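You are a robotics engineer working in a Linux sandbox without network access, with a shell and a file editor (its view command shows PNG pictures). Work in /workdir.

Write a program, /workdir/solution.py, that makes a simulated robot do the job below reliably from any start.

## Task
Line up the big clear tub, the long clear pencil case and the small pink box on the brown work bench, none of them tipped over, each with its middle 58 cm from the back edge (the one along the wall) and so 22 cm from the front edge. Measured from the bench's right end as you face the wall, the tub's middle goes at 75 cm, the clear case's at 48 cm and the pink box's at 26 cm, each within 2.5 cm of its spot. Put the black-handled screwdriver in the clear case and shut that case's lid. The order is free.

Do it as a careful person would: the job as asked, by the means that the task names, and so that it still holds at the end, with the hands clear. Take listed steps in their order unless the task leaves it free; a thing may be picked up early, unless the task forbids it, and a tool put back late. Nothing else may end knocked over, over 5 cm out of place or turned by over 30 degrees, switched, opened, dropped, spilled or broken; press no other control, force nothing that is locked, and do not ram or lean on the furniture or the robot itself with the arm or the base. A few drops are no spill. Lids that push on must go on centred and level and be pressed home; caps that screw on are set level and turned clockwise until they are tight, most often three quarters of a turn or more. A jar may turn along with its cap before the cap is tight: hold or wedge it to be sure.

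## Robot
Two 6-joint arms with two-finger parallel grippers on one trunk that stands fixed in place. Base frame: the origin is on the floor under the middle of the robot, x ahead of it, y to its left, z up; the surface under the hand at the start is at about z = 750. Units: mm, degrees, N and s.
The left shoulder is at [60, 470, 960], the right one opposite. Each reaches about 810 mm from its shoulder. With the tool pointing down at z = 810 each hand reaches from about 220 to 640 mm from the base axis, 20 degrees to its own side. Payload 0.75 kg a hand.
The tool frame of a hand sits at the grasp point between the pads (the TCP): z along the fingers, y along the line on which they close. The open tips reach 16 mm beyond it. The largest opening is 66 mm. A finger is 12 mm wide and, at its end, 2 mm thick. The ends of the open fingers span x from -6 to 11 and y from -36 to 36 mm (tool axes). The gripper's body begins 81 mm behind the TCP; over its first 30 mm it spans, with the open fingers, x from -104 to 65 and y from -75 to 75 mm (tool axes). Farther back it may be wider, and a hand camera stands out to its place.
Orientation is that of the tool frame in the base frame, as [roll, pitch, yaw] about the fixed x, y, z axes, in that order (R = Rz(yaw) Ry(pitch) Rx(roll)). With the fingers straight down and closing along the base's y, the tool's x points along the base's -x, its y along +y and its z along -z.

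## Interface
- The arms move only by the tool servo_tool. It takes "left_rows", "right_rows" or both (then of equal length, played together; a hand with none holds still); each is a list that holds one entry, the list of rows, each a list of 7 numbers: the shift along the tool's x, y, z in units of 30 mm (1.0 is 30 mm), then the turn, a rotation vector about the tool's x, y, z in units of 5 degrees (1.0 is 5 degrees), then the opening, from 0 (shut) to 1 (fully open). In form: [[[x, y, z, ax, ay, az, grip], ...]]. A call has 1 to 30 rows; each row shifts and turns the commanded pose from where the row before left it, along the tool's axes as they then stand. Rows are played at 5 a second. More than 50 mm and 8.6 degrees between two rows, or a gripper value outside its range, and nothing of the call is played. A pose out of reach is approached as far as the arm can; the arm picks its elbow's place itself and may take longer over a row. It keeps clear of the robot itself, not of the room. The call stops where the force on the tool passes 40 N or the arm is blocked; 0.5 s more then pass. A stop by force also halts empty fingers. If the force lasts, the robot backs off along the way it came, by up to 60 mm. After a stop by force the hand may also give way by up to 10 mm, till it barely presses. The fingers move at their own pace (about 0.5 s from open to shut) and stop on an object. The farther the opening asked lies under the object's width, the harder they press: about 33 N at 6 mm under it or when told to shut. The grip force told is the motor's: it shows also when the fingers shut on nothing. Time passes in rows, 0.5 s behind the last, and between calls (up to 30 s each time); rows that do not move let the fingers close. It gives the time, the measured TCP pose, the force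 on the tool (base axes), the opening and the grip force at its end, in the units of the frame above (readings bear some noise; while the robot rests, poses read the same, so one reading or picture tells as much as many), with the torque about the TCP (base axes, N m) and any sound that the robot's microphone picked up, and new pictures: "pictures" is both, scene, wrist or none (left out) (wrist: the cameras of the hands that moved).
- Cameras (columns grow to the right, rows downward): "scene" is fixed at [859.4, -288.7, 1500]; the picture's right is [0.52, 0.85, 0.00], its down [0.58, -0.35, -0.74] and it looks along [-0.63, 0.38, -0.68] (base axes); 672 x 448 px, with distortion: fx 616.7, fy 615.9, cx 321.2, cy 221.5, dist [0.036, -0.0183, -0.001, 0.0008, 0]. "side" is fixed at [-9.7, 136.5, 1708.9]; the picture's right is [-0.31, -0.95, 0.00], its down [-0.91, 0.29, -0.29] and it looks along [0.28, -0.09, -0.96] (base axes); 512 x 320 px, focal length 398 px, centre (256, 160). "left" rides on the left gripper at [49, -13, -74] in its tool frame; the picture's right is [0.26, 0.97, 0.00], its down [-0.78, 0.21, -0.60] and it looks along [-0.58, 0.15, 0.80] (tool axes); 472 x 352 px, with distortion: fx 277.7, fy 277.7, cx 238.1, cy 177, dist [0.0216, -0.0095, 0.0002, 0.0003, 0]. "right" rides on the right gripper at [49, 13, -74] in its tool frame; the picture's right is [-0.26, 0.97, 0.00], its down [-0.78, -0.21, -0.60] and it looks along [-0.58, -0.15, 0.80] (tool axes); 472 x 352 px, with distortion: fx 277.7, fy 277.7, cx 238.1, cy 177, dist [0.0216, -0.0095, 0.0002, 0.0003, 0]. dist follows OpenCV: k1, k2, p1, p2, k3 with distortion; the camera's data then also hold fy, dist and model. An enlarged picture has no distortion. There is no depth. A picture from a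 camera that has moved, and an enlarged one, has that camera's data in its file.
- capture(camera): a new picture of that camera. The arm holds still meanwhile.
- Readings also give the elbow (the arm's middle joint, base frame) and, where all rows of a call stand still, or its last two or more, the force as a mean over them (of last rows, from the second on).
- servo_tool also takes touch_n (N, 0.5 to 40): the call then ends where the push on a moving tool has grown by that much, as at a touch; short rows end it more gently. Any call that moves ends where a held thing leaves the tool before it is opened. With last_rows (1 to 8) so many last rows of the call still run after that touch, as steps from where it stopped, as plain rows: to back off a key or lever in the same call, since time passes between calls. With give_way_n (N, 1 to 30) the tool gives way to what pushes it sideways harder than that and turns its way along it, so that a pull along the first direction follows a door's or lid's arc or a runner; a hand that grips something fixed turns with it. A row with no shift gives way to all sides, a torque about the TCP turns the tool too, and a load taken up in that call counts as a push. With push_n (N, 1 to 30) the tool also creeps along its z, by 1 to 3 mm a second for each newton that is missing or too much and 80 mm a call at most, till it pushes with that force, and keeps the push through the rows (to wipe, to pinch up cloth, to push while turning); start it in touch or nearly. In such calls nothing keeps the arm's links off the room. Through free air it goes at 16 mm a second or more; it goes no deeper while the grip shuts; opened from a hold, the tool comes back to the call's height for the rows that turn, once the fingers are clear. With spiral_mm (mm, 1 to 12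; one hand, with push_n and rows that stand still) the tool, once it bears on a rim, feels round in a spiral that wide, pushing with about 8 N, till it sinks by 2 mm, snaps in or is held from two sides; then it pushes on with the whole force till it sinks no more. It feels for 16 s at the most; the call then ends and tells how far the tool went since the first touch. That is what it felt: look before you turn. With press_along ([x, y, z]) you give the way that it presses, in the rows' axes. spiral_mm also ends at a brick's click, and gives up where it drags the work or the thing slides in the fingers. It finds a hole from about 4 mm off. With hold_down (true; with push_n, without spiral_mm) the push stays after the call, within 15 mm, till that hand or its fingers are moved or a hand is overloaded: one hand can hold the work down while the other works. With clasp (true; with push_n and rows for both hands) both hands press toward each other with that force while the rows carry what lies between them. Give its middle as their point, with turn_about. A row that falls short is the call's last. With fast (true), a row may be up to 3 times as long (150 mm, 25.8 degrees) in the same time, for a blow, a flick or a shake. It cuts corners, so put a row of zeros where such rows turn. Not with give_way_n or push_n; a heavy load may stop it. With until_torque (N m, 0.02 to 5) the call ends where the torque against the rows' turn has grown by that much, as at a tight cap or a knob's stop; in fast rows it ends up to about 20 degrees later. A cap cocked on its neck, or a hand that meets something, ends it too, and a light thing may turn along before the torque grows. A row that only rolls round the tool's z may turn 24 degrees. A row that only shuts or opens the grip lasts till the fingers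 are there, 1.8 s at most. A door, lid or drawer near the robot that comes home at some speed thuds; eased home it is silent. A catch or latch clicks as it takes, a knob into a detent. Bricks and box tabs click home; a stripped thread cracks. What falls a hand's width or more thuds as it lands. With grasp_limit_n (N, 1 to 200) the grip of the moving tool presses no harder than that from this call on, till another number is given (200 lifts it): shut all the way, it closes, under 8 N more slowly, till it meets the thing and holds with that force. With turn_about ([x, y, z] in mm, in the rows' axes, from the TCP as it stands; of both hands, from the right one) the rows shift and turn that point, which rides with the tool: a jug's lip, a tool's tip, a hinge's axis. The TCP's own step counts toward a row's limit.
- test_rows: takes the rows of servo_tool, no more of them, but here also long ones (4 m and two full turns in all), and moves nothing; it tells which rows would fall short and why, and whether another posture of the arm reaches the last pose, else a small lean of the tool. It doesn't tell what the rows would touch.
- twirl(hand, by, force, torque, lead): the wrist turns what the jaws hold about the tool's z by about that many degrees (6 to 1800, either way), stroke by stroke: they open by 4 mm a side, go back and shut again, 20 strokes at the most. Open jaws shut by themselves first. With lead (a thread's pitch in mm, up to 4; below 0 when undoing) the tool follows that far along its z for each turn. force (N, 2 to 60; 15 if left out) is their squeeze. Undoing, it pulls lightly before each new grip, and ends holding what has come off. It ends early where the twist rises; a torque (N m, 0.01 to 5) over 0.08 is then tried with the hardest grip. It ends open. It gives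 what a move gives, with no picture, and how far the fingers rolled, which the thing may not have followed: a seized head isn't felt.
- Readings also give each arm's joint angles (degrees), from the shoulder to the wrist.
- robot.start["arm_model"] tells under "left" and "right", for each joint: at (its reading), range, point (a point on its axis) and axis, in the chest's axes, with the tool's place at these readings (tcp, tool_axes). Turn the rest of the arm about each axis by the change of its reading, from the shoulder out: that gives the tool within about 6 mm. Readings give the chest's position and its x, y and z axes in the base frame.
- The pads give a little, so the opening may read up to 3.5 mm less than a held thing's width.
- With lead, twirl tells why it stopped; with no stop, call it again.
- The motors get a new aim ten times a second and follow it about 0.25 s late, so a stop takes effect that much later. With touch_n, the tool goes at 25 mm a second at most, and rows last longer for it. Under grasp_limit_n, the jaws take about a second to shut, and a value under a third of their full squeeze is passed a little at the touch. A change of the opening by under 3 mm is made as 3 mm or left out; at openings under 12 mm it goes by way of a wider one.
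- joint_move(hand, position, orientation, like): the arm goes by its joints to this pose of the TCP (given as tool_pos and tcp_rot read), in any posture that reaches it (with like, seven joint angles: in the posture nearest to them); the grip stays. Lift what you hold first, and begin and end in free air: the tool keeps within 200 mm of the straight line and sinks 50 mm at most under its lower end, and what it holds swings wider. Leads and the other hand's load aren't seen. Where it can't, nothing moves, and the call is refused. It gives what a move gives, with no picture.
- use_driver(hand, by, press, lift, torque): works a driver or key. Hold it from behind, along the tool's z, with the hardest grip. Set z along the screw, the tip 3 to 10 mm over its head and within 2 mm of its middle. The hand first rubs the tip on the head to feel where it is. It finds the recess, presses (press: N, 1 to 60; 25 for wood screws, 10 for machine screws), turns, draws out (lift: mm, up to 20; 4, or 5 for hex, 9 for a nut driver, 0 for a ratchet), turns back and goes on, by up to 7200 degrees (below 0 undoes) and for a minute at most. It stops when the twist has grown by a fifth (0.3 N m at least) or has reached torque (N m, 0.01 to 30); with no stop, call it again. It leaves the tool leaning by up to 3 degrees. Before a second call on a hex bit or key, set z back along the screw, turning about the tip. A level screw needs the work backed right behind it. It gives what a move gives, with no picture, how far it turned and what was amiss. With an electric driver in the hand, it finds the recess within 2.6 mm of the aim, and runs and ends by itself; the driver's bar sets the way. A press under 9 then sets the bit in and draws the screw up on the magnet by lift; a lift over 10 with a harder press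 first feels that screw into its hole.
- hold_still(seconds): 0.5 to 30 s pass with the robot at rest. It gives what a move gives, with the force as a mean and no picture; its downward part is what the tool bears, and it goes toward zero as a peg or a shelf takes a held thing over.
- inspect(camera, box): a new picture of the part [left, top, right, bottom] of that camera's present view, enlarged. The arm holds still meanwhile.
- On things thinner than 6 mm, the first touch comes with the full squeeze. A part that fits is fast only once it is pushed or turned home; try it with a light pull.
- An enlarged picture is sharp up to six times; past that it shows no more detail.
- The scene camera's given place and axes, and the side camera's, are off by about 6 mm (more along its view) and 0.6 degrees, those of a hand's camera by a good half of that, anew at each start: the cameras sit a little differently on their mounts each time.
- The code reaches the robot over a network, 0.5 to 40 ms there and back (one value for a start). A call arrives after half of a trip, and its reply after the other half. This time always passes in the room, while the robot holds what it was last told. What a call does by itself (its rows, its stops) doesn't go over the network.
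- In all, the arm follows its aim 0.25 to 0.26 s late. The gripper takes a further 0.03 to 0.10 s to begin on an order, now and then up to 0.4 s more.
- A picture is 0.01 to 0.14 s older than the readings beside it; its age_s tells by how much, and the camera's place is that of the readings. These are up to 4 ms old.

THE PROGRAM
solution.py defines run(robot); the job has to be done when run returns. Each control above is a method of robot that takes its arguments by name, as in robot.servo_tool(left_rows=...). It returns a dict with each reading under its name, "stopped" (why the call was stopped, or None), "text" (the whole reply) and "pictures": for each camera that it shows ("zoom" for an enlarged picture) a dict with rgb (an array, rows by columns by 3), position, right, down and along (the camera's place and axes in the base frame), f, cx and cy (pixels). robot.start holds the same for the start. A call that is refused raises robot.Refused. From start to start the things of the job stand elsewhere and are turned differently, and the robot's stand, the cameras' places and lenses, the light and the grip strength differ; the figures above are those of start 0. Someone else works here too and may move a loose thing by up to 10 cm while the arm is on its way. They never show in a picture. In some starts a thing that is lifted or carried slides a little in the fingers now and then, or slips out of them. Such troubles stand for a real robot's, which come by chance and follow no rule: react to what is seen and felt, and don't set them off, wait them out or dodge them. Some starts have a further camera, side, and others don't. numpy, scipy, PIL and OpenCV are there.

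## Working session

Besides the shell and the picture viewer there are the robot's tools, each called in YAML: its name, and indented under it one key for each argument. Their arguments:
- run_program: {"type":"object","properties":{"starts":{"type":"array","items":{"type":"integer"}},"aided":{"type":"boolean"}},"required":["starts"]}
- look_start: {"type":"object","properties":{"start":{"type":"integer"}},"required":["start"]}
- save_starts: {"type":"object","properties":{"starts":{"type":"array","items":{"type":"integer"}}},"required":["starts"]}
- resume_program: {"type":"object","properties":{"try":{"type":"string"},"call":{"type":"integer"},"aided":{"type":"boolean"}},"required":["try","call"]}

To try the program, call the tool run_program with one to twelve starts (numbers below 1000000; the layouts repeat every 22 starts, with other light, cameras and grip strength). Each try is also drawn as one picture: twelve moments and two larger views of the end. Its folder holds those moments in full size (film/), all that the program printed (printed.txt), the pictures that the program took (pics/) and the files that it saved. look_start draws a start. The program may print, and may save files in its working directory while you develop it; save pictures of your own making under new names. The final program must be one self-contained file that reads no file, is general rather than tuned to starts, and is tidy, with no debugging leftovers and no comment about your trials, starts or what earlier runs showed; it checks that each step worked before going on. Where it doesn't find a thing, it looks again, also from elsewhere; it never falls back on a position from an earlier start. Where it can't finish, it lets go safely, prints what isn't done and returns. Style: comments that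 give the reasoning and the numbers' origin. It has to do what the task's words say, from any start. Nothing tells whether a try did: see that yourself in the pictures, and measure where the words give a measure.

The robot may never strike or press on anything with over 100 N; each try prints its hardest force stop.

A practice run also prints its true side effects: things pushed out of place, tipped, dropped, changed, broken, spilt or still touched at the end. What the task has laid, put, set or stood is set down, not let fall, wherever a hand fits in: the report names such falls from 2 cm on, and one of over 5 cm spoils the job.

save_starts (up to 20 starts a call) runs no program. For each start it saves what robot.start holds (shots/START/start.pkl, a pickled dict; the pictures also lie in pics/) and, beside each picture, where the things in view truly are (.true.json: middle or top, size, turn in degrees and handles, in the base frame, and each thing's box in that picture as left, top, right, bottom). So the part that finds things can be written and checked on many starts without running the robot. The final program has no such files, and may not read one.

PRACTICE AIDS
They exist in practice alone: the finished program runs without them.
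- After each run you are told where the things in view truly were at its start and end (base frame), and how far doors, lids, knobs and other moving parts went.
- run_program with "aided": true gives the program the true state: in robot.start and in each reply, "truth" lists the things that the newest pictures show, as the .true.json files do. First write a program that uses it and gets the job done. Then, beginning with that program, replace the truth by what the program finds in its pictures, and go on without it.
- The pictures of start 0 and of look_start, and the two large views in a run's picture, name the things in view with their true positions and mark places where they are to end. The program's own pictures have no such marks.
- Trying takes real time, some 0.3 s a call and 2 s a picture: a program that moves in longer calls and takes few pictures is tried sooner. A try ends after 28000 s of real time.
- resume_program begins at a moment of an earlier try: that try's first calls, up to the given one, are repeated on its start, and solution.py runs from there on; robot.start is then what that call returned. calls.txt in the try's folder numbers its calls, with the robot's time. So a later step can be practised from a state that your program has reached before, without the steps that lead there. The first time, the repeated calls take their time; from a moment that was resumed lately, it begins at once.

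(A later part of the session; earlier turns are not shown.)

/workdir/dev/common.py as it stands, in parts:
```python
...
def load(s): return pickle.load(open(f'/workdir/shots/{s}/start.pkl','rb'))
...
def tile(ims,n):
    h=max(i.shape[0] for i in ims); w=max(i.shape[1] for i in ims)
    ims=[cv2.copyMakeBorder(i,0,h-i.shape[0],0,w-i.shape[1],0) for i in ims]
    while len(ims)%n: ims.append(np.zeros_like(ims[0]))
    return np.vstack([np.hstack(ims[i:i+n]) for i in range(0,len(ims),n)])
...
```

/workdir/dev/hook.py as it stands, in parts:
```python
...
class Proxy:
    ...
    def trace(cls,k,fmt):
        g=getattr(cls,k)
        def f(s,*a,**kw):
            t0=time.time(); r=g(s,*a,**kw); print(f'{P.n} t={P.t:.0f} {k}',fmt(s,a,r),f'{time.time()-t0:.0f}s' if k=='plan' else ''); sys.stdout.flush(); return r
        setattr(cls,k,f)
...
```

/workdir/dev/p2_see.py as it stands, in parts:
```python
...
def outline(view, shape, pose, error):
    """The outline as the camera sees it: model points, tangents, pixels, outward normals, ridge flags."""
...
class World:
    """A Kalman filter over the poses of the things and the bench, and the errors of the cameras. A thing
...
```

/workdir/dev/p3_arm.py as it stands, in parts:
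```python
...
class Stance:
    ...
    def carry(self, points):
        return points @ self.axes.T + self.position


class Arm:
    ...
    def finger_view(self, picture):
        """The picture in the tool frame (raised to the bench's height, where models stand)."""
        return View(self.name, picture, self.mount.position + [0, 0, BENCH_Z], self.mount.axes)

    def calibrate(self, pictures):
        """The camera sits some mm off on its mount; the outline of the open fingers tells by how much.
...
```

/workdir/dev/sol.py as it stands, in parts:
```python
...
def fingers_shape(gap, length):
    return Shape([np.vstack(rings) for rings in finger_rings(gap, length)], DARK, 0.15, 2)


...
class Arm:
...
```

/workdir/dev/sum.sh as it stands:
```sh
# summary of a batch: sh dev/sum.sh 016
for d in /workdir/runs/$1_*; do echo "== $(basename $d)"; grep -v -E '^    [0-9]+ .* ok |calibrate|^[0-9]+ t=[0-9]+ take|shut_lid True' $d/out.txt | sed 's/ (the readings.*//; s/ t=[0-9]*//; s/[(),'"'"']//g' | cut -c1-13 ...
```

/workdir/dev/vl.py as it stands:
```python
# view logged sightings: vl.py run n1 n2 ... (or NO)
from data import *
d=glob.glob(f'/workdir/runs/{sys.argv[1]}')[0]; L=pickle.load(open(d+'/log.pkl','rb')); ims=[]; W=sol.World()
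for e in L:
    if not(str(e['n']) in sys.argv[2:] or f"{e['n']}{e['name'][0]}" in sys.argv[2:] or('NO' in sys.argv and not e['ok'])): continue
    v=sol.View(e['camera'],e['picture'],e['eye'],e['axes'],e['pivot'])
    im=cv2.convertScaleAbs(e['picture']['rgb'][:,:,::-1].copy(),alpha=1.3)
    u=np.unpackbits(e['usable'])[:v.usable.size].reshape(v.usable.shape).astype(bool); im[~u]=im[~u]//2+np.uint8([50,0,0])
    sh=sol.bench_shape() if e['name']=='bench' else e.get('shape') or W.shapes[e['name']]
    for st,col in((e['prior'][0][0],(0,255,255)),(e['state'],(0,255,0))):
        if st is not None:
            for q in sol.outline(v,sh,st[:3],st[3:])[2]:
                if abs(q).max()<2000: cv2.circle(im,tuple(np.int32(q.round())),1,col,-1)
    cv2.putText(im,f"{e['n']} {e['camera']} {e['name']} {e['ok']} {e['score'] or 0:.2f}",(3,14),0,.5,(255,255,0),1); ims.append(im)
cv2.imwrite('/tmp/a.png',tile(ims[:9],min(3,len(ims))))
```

run_program:
  starts: [0,1,3,6,8,10]
  aided: true

```text
start 0: the program ran to its end; ended at 212 s after 190 calls; force stops 1, the hardest at 41 N; side effects: none; picture: runs/016_start0/film.png
truly, at the start (base frame, mm): clear pencil case middle [332.0, 13.0, 760.0], turned -90.0 degrees; work bench top [580.0, 160.0, 750.0], turned -90.0 degrees; screwdriver middle [260.0, 172.0, 758.0], turned -14.0 degrees; clear pencil case top [332.0, 13.0, 752.0], turned -90.0 degrees; clear pencil case lid middle [384.0, 13.0, 799.0], turned to 115.0 degrees (shut 0.0, open 115.0); storage tub middle [506.0, 294.0, 802.0], turned -96.0 degrees; pink box middle [299.0, -317.0, 761.0], turned -90.0 degrees; pink box lid middle [358.0, -317.0, 805.0], turned to 115.0 degrees (shut 0.0, open 115.0); plush flower middle [592.0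, -99.0, 768.0]; artificial plant middle [583.0, 34.0, 781.0], turned -129.0 degrees; striped plush pig middle [684.0, -101.0, 776.0]; drive stick middle [712.0, -154.0, 787.0], turned to -0.0 degrees (shut 0.0, open 25.0)
truly, at the end (base frame, mm): clear pencil case middle [394.0, -17.0, 760.0], turned -90.0 degrees; work bench top [580.0, 160.0, 750.0], turned -90.0 degrees; screwdriver middle [260.0, 172.0, 758.0], turned -14.0 degrees; clear pencil case top [395.0, -17.0, 752.0], turned -90.0 degrees; clear pencil case lid middle [447.0, -16.0, 799.0], turned to 115.0 degrees (shut 0.0, open 115.0); storage tub middle [506.0, 294.0, 802.0], turned -96.0 degrees; pink box middle [299.0, -317.0, 761.0], turned -90.0 degrees; pink box lid middle [358.0, -317.0, 805.0], turned to 115.0 degrees (shut 0.0, open 115.0)
truly, parts that move: clear pencil case lid turns from 0 (shut) to 115 (open) degrees: 115 at the start, 115 to 115 on the way, 115 at the end; pink box lid turns from 0 (shut) to 115 (open) degrees: 115 at the start, 115 to 115 on the way, 115 at the end; drive stick turns from 0 (shut) to 25 (open) degrees: -0 at the start, -0 to -0 on the way, -0 at the end; rear wheels turns from 0 (shut) to 360 (open) degrees: 0 at the start, 0 to 0 on the way, 0 at the end; front wheels turns from 0 (shut) to 360 (open) degrees: 0 at the start, 0 to 0 on the way, 0 at the end

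start 1: the program ran to its end; ended at 355 s after 296 calls; force stops 0; side effects: none; picture: runs/016_start1/film.png
truly, at the start (base frame, mm): clear pencil case middle [359.0, -101.0, 760.0], turned -90.0 degrees; work bench top [630.0, 160.0, 750.0], turned -90.0 degrees; screwdriver middle [270.0, 285.0, 758.0], turned 56.0 degrees; clear pencil case top [360.0, -101.0, 752.0], turned -90.0 degrees; clear pencil case lid middle [412.0, -101.0, 799.0], turned to 115.0 degrees (shut 0.0, open 115.0); storage tub middle [614.0, 267.0, 802.0], turned 96.0 degrees; pink box middle [368.0, -279.0, 761.0], turned -90.0 degrees; pink box lid middle [427.0, -279.0, 805.0], turned to 115.0 degrees (shut 0.0, open 115.0); plush flower middle [642.0, -99.0, 768.0]; artificial plant middle [633.0, 34.0, 781.0], turned -129.0 degrees; striped plush pig middle [734.0, -101.0, 776.0]
truly, at the end (base frame, mm): clear pencil case middle [442.0, -16.0, 760.0], turned -90.0 degrees; work bench top [630.0, 160.0, 750.0], turned -90.0 degrees; screwdriver middle [448.0, -19.0, 760.0], turned 87.0 degrees; clear pencil case top [443.0, -16.0, 752.0], turned -90.0 degrees; clear pencil case lid middle [440.0, -16.0, 776.0], turned to -0.0 degrees (shut 0.0, open 115.0); storage tub middle [442.0, 254.0, 802.0], turned 92.0 degrees; pink box middle [452.0, -235.0, 761.0], turned -89.0 degrees; pink box lid middle [510.0, -234.0, 805.0], turned to 115.0 degrees (shut 0.0, open 115.0)
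truly, parts that move: clear pencil case lid turns from 0 (shut) to 115 (open) degrees: 115 at the start, -0 to 115 on the way, -0 at the end; pink box lid turns from 0 (shut) to 115 (open) degrees: 115 at the start, 115 to 115 on the way, 115 at the end; rear wheels turns from 0 (shut) to 360 (open) degrees: 0 at the start, 0 to 0 on the way, 0 at the end; drive stick turns from 0 (shut) to 25 (open) degrees: -0 at the start, -0 to -0 on the way, -0 at the end; front wheels turns from 0 (shut) to 360 (open) degrees: 0 at the start, 0 to 0 on the way, 0 at the end; light button slides from 0 (shut) to 3 (open) mm: -0 at the start, -0 to -0 on the way, -0 at the end

start 3: the program ran to its end; ended at 441 s after 368 calls; force stops 0; side effects: none; picture: runs/016_start3/film.png
truly, at the start (base frame, mm): clear pencil case middle [307.0, 47.0, 760.0], turned -90.0 degrees; work bench top [580.0, 160.0, 750.0], turned -90.0 degrees; screwdriver middle [239.0, 71.0, 758.0], turned -91.0 degrees; clear pencil case top [307.0, 47.0, 752.0], turned -90.0 degrees; clear pencil case lid middle [359.0, 47.0, 799.0], turned to 115.0 degrees (shut 0.0, open 115.0); storage tub middle [510.0, 291.0, 802.0], turned 4.0 degrees; pink box middle [289.0, -258.0, 761.0], turned -90.0 degrees; pink box lid middle [347.0, -258.0, 805.0], turned to 115.0 degrees (shut 0.0, open 115.0); plush flower middle [592.0, -99.0, 768.0]; artificial plant middle [583.0, 34.0, 781.0], turned -129.0 degrees; striped plush pig middle [684.0, -101.0, 776.0]; drive stick middle [712.0, -154.0, 787.0], turned to -0.0 degrees (shut 0.0, open 25.0)
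truly, at the end (base frame, mm): clear pencil case middle [401.0, -16.0, 760.0], turned -92.0 degrees; work bench top [580.0, 160.0, 750.0], turned -90.0 degrees; screwdriver middle [404.0, -23.0, 760.0], turned -92.0 degrees; clear pencil case top [401.0, -16.0, 752.0], turned -92.0 degrees; clear pencil case lid middle [398.0, -16.0, 776.0], turned to -0.0 degrees (shut 0.0, open 115.0); storage tub middle [398.0, 248.0, 802.0], turned 0.0 degrees; pink box middle [397.0, -239.0, 761.0], turned -92.0 degrees; pink box lid middle [455.0, -241.0, 805.0], turned to 115.0 degrees (shut 0.0, open 115.0)
truly, parts that move: clear pencil case lid turns from 0 (shut) to 115 (open) degrees: 115 at the start, -0 to 115 on the way, -0 at the end; pink box lid turns from 0 (shut) to 115 (open) degrees: 115 at the start, 114.9 to 115 on the way, 115 at the end; drive stick turns from 0 (shut) to 25 (open) degrees: -0 at the start, -0 to -0 on the way, -0 at the end; rear wheels turns from 0 (shut) to 360 (open) degrees: 0 at the start, 0 to 0 on the way, 0 at the end; front wheels turns from 0 (shut) to 360 (open) degrees: 0 at the start, 0 to 0 on the way, 0 at the end; light button slides from 0 (shut) to 3 (open) mm: -0 at the start, -0 to -0 on the way, -0 at the end

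start 6: the program ran to its end; ended at 324 s after 257 calls; force stops 0; side effects: none; picture: runs/016_start6/film.png
truly, at the start (base frame, mm): clear pencil case middle [330.0, -129.0, 760.0], turned -90.0 degrees; work bench top [630.0, 110.0, 750.0], turned -90.0 degrees; screwdriver middle [283.0, 244.0, 758.0], turned 177.0 degrees; clear pencil case top [331.0, -129.0, 752.0], turned -90.0 degrees; clear pencil case lid middle [383.0, -129.0, 799.0], turned to 115.0 degrees (shut 0.0, open 115.0); storage tub middle [570.0, 210.0, 802.0], turned -90.0 degrees; pink box middle [344.0, -409.0, 761.0], turned -90.0 degrees; pink box lid middle [403.0, -409.0, 805.0], turned to 115.0 degrees (shut 0.0, open 115.0); plush flower middle [642.0, -149.0, 768.0]; artificial plant middle [633.0, -16.0, 781.0], turned -129.0 degrees
truly, at the end (base frame, mm): clear pencil case middle [439.0, -71.0, 760.0], turned -90.0 degrees; work bench top [630.0, 110.0, 750.0], turned -90.0 degrees; screwdriver middle [446.0, -63.0, 760.0], turned -91.0 degrees; clear pencil case top [439.0, -71.0, 752.0], turned -90.0 degrees; clear pencil case lid middle [436.0, -71.0, 776.0], turned to -0.0 degrees (shut 0.0, open 115.0); storage tub middle [445.0, 200.0, 802.0], turned -90.0 degrees; pink box middle [447.0, -287.0, 761.0], turned -89.0 degrees; pink box lid middle [505.0, -286.0, 805.0], turned to 114.9 degrees (shut 0.0, open 115.0)
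truly, parts that move: clear pencil case lid turns from 0 (shut) to 115 (open) degrees: 115 at the start, -0 to 115 on the way, -0 at the end; pink box lid turns from 0 (shut) to 115 (open) degrees: 115 at the start, 114.9 to 115 on the way, 114.9 at the end; drive stick turns from 0 (shut) to 25 (open) degrees: -0 at the start, -0 to -0 on the way, -0 at the end; rear wheels turns from 0 (shut) to 360 (open) degrees: 0 at the start, 0 to 0 on the way, 0 at the end; front wheels turns from 0 (shut) to 360 (open) degrees: 0 at the start, 0 to 0 on the way, 0 at the end; light button slides from 0 (shut) to 3 (open) mm: -0 at the start, -0 to -0 on the way, -0 at the end

start 8: the program ran to its end; ended at 492 s after 430 calls; force stops 0; side effects: none; picture: runs/016_start8/film.png
truly, at the start (base frame, mm): clear pencil case middle [419.0, -30.0, 760.0], turned -90.0 degrees; work bench top [680.0, 160.0, 750.0], turned -90.0 degrees; screwdriver middle [328.0, 168.0, 758.0], turned -30.0 degrees; clear pencil case top [420.0, -30.0, 752.0], turned -90.0 degrees; clear pencil case lid middle [472.0, -30.0, 799.0], turned to 115.0 degrees (shut 0.0, open 115.0); storage tub middle [639.0, 298.0, 802.0], turned -6.0 degrees; pink box middle [410.0, -249.0, 761.0], turned -90.0 degrees; pink box lid middle [469.0, -249.0, 805.0], turned to 115.0 degrees (shut 0.0, open 115.0)
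truly, at the end (base frame, mm): clear pencil case middle [499.0, -22.0, 760.0], turned -82.0 degrees; work bench top [680.0, 160.0, 750.0], turned -90.0 degrees; screwdriver middle [493.0, -28.0, 760.0], turned -84.0 degrees; clear pencil case top [499.0, -22.0, 752.0], turned -82.0 degrees; clear pencil case lid middle [496.0, -23.0, 776.0], turned to -0.0 degrees (shut 0.0, open 115.0); storage tub middle [501.0, 245.0, 802.0], turned 0.0 degrees; pink box middle [497.0, -250.0, 761.0], turned -88.0 degrees; pink box lid middle [555.0, -248.0, 805.0], turned to 114.7 degrees (shut 0.0, open 115.0)
truly, parts that move: clear pencil case lid turns from 0 (shut) to 115 (open) degrees: 115 at the start, -0 to 115 on the way, -0 at the end; pink box lid turns from 0 (shut) to 115 (open) degrees: 115 at the start, 113.4 to 115 on the way, 114.7 at the end; drive stick turns from 0 (shut) to 25 (open) degrees: -0 at the start, -0 to -0 on the way, -0 at the end; front wheels turns from 0 (shut) to 360 (open) degrees: 0 at the start, 0 to 0 on the way, 0 at the end; rear wheels turns from 0 (shut) to 360 (open) degrees: 0 at the start, 0 to 0 on the way, 0 at the end

start 10: the program ran to its end; ended at 308 s after 264 calls; force stops 0; side effects: none; picture: runs/016_start10/film.png
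truly, at the start (base frame, mm): clear pencil case middle [353.0, -7.0, 760.0], turned -90.0 degrees; work bench top [630.0, 210.0, 750.0], turned -90.0 degrees; screwdriver middle [260.0, 126.0, 758.0], turned 115.0 degrees; clear pencil case top [353.0, -7.0, 752.0], turned -90.0 degrees; clear pencil case lid middle [405.0, -7.0, 799.0], turned to 115.0 degrees (shut 0.0, open 115.0); storage tub middle [570.0, 310.0, 802.0], turned -90.0 degrees; pink box middle [354.0, -168.0, 761.0], turned -90.0 degrees; pink box lid middle [412.0, -168.0, 805.0], turned to 115.0 degrees (shut 0.0, open 115.0); plush flower middle [642.0, -49.0, 768.0]; artificial plant middle [633.0, 84.0, 781.0], turned -129.0 degrees; striped plush pig middle [734.0, -51.0, 776.0]; drive stick middle [762.0, -104.0, 787.0], turned to -0.0 degrees (shut 0.0, open 25.0)
truly, at the end (base frame, mm): clear pencil case middle [444.0, 33.0, 760.0], turned -91.0 degrees; work bench top [630.0, 210.0, 750.0], turned -90.0 degrees; screwdriver middle [444.0, 21.0, 760.0], turned 89.0 degrees; clear pencil case top [444.0, 33.0, 752.0], turned -91.0 degrees; clear pencil case lid middle [442.0, 33.0, 776.0], turned to -0.0 degrees (shut 0.0, open 115.0); storage tub middle [447.0, 306.0, 802.0], turned -89.0 degrees; pink box middle [452.0, -188.0, 761.0], turned -91.0 degrees; pink box lid middle [511.0, -189.0, 805.0], turned to 115.0 degrees (shut 0.0, open 115.0)
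truly, parts that move: clear pencil case lid turns from 0 (shut) to 115 (open) degrees: 115 at the start, -0 to 115 on the way, -0 at the end; pink box lid turns from 0 (shut) to 115 (open) degrees: 115 at the start, 115 to 115 on the way, 115 at the end; drive stick turns from 0 (shut) to 25 (open) degrees: -0 at the start, -0 to -0 on the way, -0 at the end; rear wheels turns from 0 (shut) to 360 (open) degrees: 0 at the start, 0 to 0 on the way, 0 at the end; front wheels turns from 0 (shut) to 360 (open) degrees: 0 at the start, 0 to 0 on the way, 0 at the end
```

```bash
cd /workdir; sh dev/sum.sh 016
```

```text
== 016_start0
    24 left bench NO None d[-7 3 0]  
36 plan case left tips[0 96 6] h0 t0 o36 bench [220 480 0] 3s
78 plan screwdriver left tips[-20 0 0] h0 t0 o44 case [1 0 -90] 6s
Trouble: the fingers came down on something at the screwdriver
107 plan screwdriver left tips[-20 0 0] h0 t0 o44 case [1 0 -90] 2s
Trouble: the fingers came down on something at the screwdriver
137 plan screwdriver left tips[-20 0 0] h0 t0 o44 case [1 0 -90] 2s
Trouble: the left arm was stopped: stopped in row 1 left hand: the force on the tool passed its limit at 41 N
159 plan screwdriver left tips[-20 0 0] h0 t0 o44 case [1 0 -90] 2s
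Trouble: the fingers came down on something at the screwdriver
Not done or not known to be; not found: screwdriver
END {case: [-6 3] pink: [-101 -77] tub: [106 44]} sd [-134 189 -14] lid 115.0 115.0
real 427 calls 190
== 016_start1
    16 right bench NO None d[-23 -3 0]  
38 plan case left tips[-2 96 7] h0 t12 o36 bench [220 480 0] 3s
82 plan screwdriver left tips[-20 0 2] h180 t20 o44 case [1 0 90] 6s
      [191] heard: thud
200 read_lid 0 -0.0 
201 plan pink box right tips[0 51 6] h0 t0 o36 bench [220 260 0] 2s
Trouble: the right arm was stopped: stopped in row 3 right hand: the held thing left the tool; the commanded pose is now the measu
226 plan pink box right tips[0 51 6] h0 t0 o36 bench [220 260 0] 3s
260 plan tub left tips[-106 0 76] h270 t0 o44 bench [220 750 0] 5s
Done.
END {case: [-8 4] pink: [2 5] tub: [-8 4]} sd [6 -3 87] lid -0.0 115.0
real 638 calls 296
== 016_start10
    16 right bench NO None d[-26 11 1]  
37 plan case left tips[-2 96 7] h0 t12 o36 bench [220 480 0] 2s
78 plan screwdriver left tips[-20 0 1] h180 t10 o44 case [1 0 90] 2s
      [185] heard: thud
195 read_lid 0 -0.0 
197 plan pink box right tips[0 -51 6] h0 t0 o36 bench [220 260 0] 6s
233 plan tub left tips[-106 0 76] h270 t0 o44 bench [220 750 0] 4s
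    263 scene case NO 0.44 e0.44 d[3 -8 1]  
Done.
END {case: [-6 3] pink: [2 2] tub: [-3 6]} sd [0 -12 90] lid -0.0 115.0
real 521 calls 264
== 016_start3
    22 left bench NO None d[4 -5 0]  
37 plan case left tips[0 96 6] h0 t0 o36 bench [220 480 0] 2s
Trouble: the case is not where it was
51 plan case right tips[0 -96 6] h0 t0 o36 bench [220 480 0] 11s
97 plan screwdriver left tips[-20 0 0] h0 t0 o44 case [1 0 -90] 8s
      [204] heard: thud
210 read_lid 0 -0.0 
211 plan pink box right tips[0 51 6] h0 t0 o36 bench [220 260 0] 2s
251 plan pink box right tips[0 -51 6] h0 t0 o36 bench [220 260 0] 4s
289 plan tub left tips[-106 0 76] h270 t0 o44 bench [220 750 0] 5s
323 read_lid 0 -0.0 
325 read_lid 0 -0.0 
328 read_lid 0 -0.0 
331 read_lid 0 -0.0 
340 drag_case True 
342 read_lid 0 -0.0 
344 read_lid 0 -0.0 
347 read_lid 0 -0.0 
350 read_lid 0 -0.0 
363 drag_case True 
365 read_lid 0 -0.0 
Done.
END {case: [1 4] pink: [-3 1] tub: [-2 -2]} sd [3 -7 -90] lid -0.0 115.0
real 795 calls 368
== 016_start6
    19 scene screwd NO 0.06 e0.06 d[-283 -244 -177]  4s
38 plan case right tips[0 -96 6] h0 t0 o36 bench [220 480 0] 5s
75 plan screwdriver left tips[-20 0 2] h0 t20 o44 case [1 0 -90] 7s
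      [176] heard: thud
185 read_lid 0 -0.0 
186 plan pink box right tips[0 51 6] h0 t0 o36 bench [220 260 0] 2s
225 plan tub left tips[-106 0 76] h270 t0 o44 bench [220 750 0] 4s
Done.
END {case: [-11 -1] pink: [-3 3] tub: [-5 0]} sd [7 8 -91] lid -0.0 114.9
real 554 calls 257
== 016_start8
    19 side case NO 0.43 e0.44 d[-3 -12 0]  
37 plan case right tips[0 -96 6] h0 t0 o36 bench [220 480 0] 8s
75 plan screwdriver left tips[-20 0 1] h0 t10 o44 case [1 10 -90] 8s
      [130] left hand out of reach approached as far as the arm can: row 2 row 2: joint 2 at its end 1 is at the shoulder; short b
      [131] left hand out of reach approached as far as the arm can: row 1 row 1: the arm is stretched; short by 24.0 mm and 0.0 d
      [132] left hand out of reach approached as far as the arm can: row 1 row 1: the arm is stretched; short by 25.0 mm and 0.0 d
      [133] left hand out of reach approached as far as the arm can: row 1 row 1: the arm is stretched; short by 20.0 mm and 0.0 d
      [134] left hand out of reach approached as far as the arm can: row 1 row 1: the arm is stretched; short by 21.0 mm and 0.0 d
      [135] left hand out of reach approached as far as the arm can: row 1 row 1: the arm is stretched; short by 11.0 mm and 0.0 d
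      [187] heard: thud
198 read_lid 0 -0.0 
201 read_lid 0 -0.0 
204 read_lid 0 -0.0 
207 read_lid 0 -0.0 
221 drag_case True 
223 read_lid 0 -0.0 
226 read_lid 0 -0.0 
229 read_lid 0 -0.0 
232 read_lid 0 -0.0 
246 drag_case True 
248 read_lid 0 -0.0 
249 plan pink box right tips[0 51 6] h0 t0 o36 bench [220 260 0] 3s
290 read_lid 0 -0.0 
293 read_lid 0 -0.0 
296 read_lid 0 -0.0 
311 drag_case True 
313 read_lid 0 -0.0 
316 read_lid 0 -0.0 
319 read_lid 0 -0.0 
321 read_lid 0 -0.0 
335 drag_case True 
337 read_lid 0 -0.0 
339 plan tub left tips[-106 0 76] h270 t0 o44 bench [220 750 0] 5s
369 plan tub left tips[0 106 76] h0 t0 o44 bench [220 750 -360] 1s
407 read_lid 0 -0.0 
409 read_lid 0 -0.0 
412 read_lid 0 -0.0 
425 drag_case True 
427 read_lid 0 -0.0 
Done.
END {case: [-1 -2] pink: [-3 -10] tub: [1 -5]} sd [-7 -5 -92] lid -0.0 114.7
real 884 calls 430
```

```bash
cd /workdir && cat > dev/tr.sh <<'E'
# tr.sh run from to
awk -v a=$2 -v b=$3 '$1>=a && $1<=b' /workdir/runs/$1/trace.txt | sed 's/<carry.*//; s/ gap//; s/pos //; s/<shut_lid/<SL/' | cut -c1-100
E
sh dev/tr.sh 016_start0 80 100; awk '$1>=78 && $1<=107' runs/016_start0/out.txt; cd dev; python vl.py 016_start0 81 83 84 85 86 87 88 89
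```

```text
80 l 1r 24 216 178 904 rot -179 2 163 F -7 9 1 65.7  travel<approach<take
82 l 4r 78 245 169 834 rot -179 0 163 F -6 6 4 65.7  approach<take
83 l 1r 6 248 170 832 rot -178 1 163 F 1 -5 5 65.7  approach<take
85 l 2r 30 247 173 806 rot -178 1 163 F 2 -3 6 65.7  approach<take
86 l 1r 5 246 175 801 rot -179 0 163 F 0 2 3 65.7  approach<take
88 l 1r 12 245 175 789 rot -179 1 163 F 3 -3 5 43.7  take
89 l 2r 12 244 175 778 rot -179 0 163 F 0 -3 6 43.7  glide<skim<take
90 l 2r 12 243 177 766 rot -179 0 163 F -6 6 10 43.5  glide<skim<take
91 l 1r 3 243 176 766 rot -179 0 163 F -6 7 20 42.7  glide<skim<take
92 l 1r 4 244 176 766 rot -179 0 162 F -6 8 32 41.8  skim<take
93 l 1r 3 244 176 766 rot -179 0 162 F -8 8 27 41.9  skim<take
94 l 1r 2 244 176 766 rot -179 0 162 F -7 8 19 42.1  skim<take
95 l 1r 2 244 176 766 rot -179 0 162 F -9 9 12 42.6  skim<take
96 l 1r 2 244 177 766 rot -179 0 162 F -3 3 5 43.1  skim<take
97 l 1r 2 244 177 766 rot -179 0 163 F -4 2 0 43.5  skim<take
98 l 1r 2 244 177 766 rot -179 0 163 F -1 -3 -5 43.7  skim<take
99 l 1r 2 244 179 766 rot -180 0 163 F 0 -1 -10 43.7  skim<take
100 l 1r 2 244 179 768 rot -180 0 163 F 1 -3 -10 43.7  skim<take
78 t=104 plan ('screwdriver', ('left tips[-20, 0, 0] h0 t0 o44', 'case', [1, 0, -90])) 6s
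    81 left screwd ok 0.84 e0.84 d[-3, -2, 0]  
    84 left screwd ok 0.87 e0.79 d[-3, -1, 0]  
    87 left screwd ok 0.82 e0.76 d[-3, -1, 0]  
    106 left screwd ok 0.85 e0.79 d[-3, -1, 0]  
107 t=131 plan ('screwdriver', ('left tips[-20, 0, 0] h0 t0 o44', 'case', [1, 0, -90])) 2s
```

View /tmp/a.png

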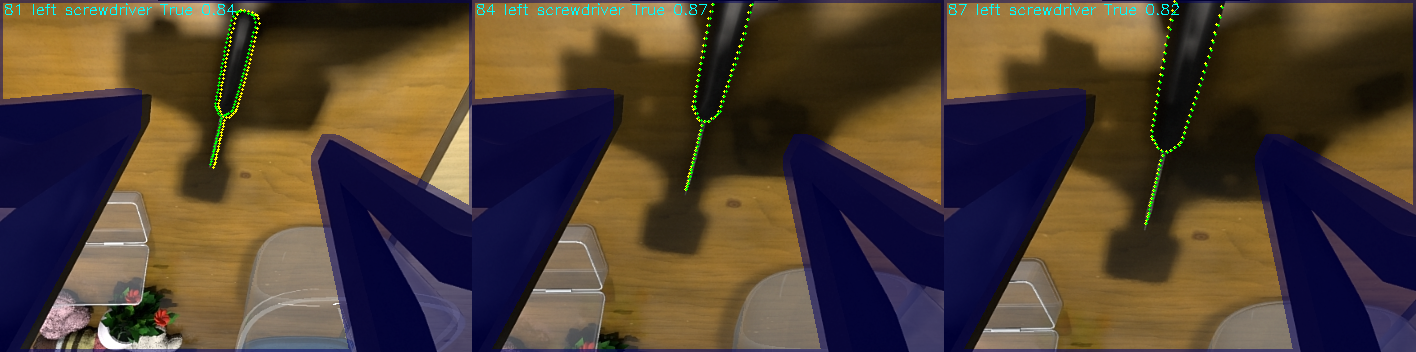

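```bash
cd /workdir && grep -H calibrate runs/016_*/out.txt | sed 's/runs.016_//; s/.out.txt//'; grep -H "take ('screw" runs/016_*/out.txt | sed 's/runs.016_//; s/.out.txt//'; for d in runs/016_*; do grep skim $d/trace.txt | awk '{print $8}' | sort -n | head -1; done | tr '\n' ' '; ls runs/016_start0/pics | head -14 | tr '\n' ' '; cat > dev/cal.py <<'E'
from data import *
import json
ims=[]
for d in sorted(glob.glob('/workdir/runs/016_*')):
    st=load(int(d.split('start')[1]))
    for h in ('left','right'):
        F=sorted(glob.glob(f'{d}/pics/*_{h}.png')); P=[st['pictures'][h]]+[dict(rgb=cv2.imread(f)[:,:,::-1]) for f in [f for f in F if '000_' not in f][:2]]
        class R: start=st
        a=sol.Arm(R,sol.World(),h); fs=[]; al=sol.align
        sol.align=lambda *x:(fs.append(al(*x)) or fs[-1]); a.calibrate(P); sol.align=al
        print(d[-7:],h,a.mount_error.round(1),[round(f.score,2) for f in fs if f])
        m=np.mean([p['rgb'] for p in P],0); v=a.finger_view(dict(P[0],rgb=m))
        im=np.uint8(255*(m[:,:,::-1]/255)**.6); b=max(filter(None,fs),key=lambda f:f.score)
        for q in sol.outline(v,sol.fingers_shape(66,56),np.zeros(3),b.state[3:])[2]:
            if abs(q).max()<2000: cv2.circle(im,tuple(np.int32(q.round())),1,(0,255,0),-1)
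        ims.append(im[40:300])
cv2.imwrite('/tmp/a.png',tile(ims,3))
E
cd dev; python cal.py | sed 's/np.float64//g'
```

```text
start0:5 t=5 calibrate [-0.2  0.1  0.7 -0.2  3.1  3.8] 
start0:10 t=9 calibrate [ 0.   0.1 -0.   3.8  1.9 -4.8] 
start1:5 t=6 calibrate [ 0.   0.1 -0.2  0.3 -1.   2. ] 
start1:10 t=10 calibrate [ 0.  -0.1  0.1 -0.8 -4.8  0.5] 
start10:5 t=5 calibrate [-0.  -0.   0.   0.5 -1.7  0.5] 
start10:10 t=9 calibrate [-0.1  0.1  0.1  4.1 -0.1 -2.8] 
start3:5 t=5 calibrate [-0.  -0.  -0.2  1.8  3.7 -0.2] 
start3:10 t=10 calibrate [ 0.  -0.  -0.4  0.3 -0.5  1.2] 
start6:5 t=5 calibrate [-0.2 -0.1  0.7  0.2  2.6  3.9] 
start6:10 t=9 calibrate [ 0.1  0.1 -0.   3.  -5.2 -0.4] 
start8:5 t=5 calibrate [0. 0. 0. 0. 0. 0.] 
start8:10 t=10 calibrate [-0.1 -0.   0.   1.4  2.  -2.1] 
start1:105 t=137 take ('screwdriver', 'left tips[-20, 0, 7] h180 t20 o44', 'gap', 17.5, 'off', [-4, 3, 0], 'Fz', -2) 
start10:105 t=126 take ('screwdriver', 'left tips[-20, 0, 3] h180 t10 o44', 'gap', 17.4, 'off', [-4, 5, 0], 'Fz', -3) 
start3:122 t=158 take ('screwdriver', 'left tips[-20, 0, 0] h0 t0 o44', 'gap', 17.6, 'off', [-2, 5, 1], 'Fz', -2) 
start6:95 t=130 take ('screwdriver', 'left tips[-20, 0, 10] h0 t20 o44', 'gap', 17.6, 'off', [-3, 2, 0], 'Fz', 0) 
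start8:99 t=128 take ('screwdriver', 'left tips[-20, 0, 5] h0 t10 o44', 'gap', 17.4, 'off', [-1, 4, 0], 'Fz', -2) 
765 767 767 766 767 768 000_left.json 000_left.png 000_right.json 000_right.png 000_scene.json 000_scene.png 000_side.json 000_side.png 003_left.json 003_left.png 005_left.json 005_left.png 009_right.json 009_right.png _start0 left [-0.2  0.1  0.7 -0.2  3.1  3.8] [(0.64), (0.71), (0.24), (0.71), (0.53), (0.43), (0.65)]
_start0 right [ 0.   0.1 -0.   3.8  1.9 -4.8] [(0.66), (0.62), (0.17), (0.59), (0.6), (0.66), (0.66)]
_start1 left [ 0.   0.1 -0.2  0.3 -1.   2. ] [(0.84), (0.71), (0.21), (0.71), (0.84), (0.84), (0.84)]
_start1 right [ 0.  -0.1  0.1 -0.8 -4.8  0.5] [(0.29), (0.29), (0.24), (0.58), (0.82), (0.19), (0.32)]
start10 left [-0.  -0.   0.   0.5 -1.7  0.5] [(0.76), (0.71), (0.22), (0.69), (0.76), (0.76), (0.76)]
start10 right [-0.1  0.1  0.1  4.1 -0.1 -2.8] [(0.82), (0.6), (0.16), (0.26), (0.38), (0.82), (0.82)]
_start3 left [-0.  -0.  -0.2  1.8  3.7 -0.2] [(0.79), (0.8), (0.21), (0.52), (0.22), (0.24), (0.8)]
_start3 right [ 0.  -0.  -0.4  0.3 -0.5  1.2] [(0.62), (0.58), (0.59), (0.62), (0.62), (0.61), (0.61)]
_start6 left [-0.2 -0.1  0.7  0.2  2.6  3.9] [(0.66), (0.7), (0.57), (0.7), (0.56), (0.66), (0.66)]
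_start6 right [ 0.1  0.1 -0.   3.  -5.2 -0.4] [(0.23), (0.15), (0.24), (0.57), (0.85), (0.31), (0.23)]
_start8 left [0. 0. 0. 0. 0. 0.] [(0.4), (0.32), (0.38), (0.38), (0.22), (0.26), (0.26)]
_start8 right [-0.1 -0.   0.   1.4  2.  -2.1] [(0.67), (0.67), (0.15), (0.44), (0.49), (0.73), (0.67)]
```

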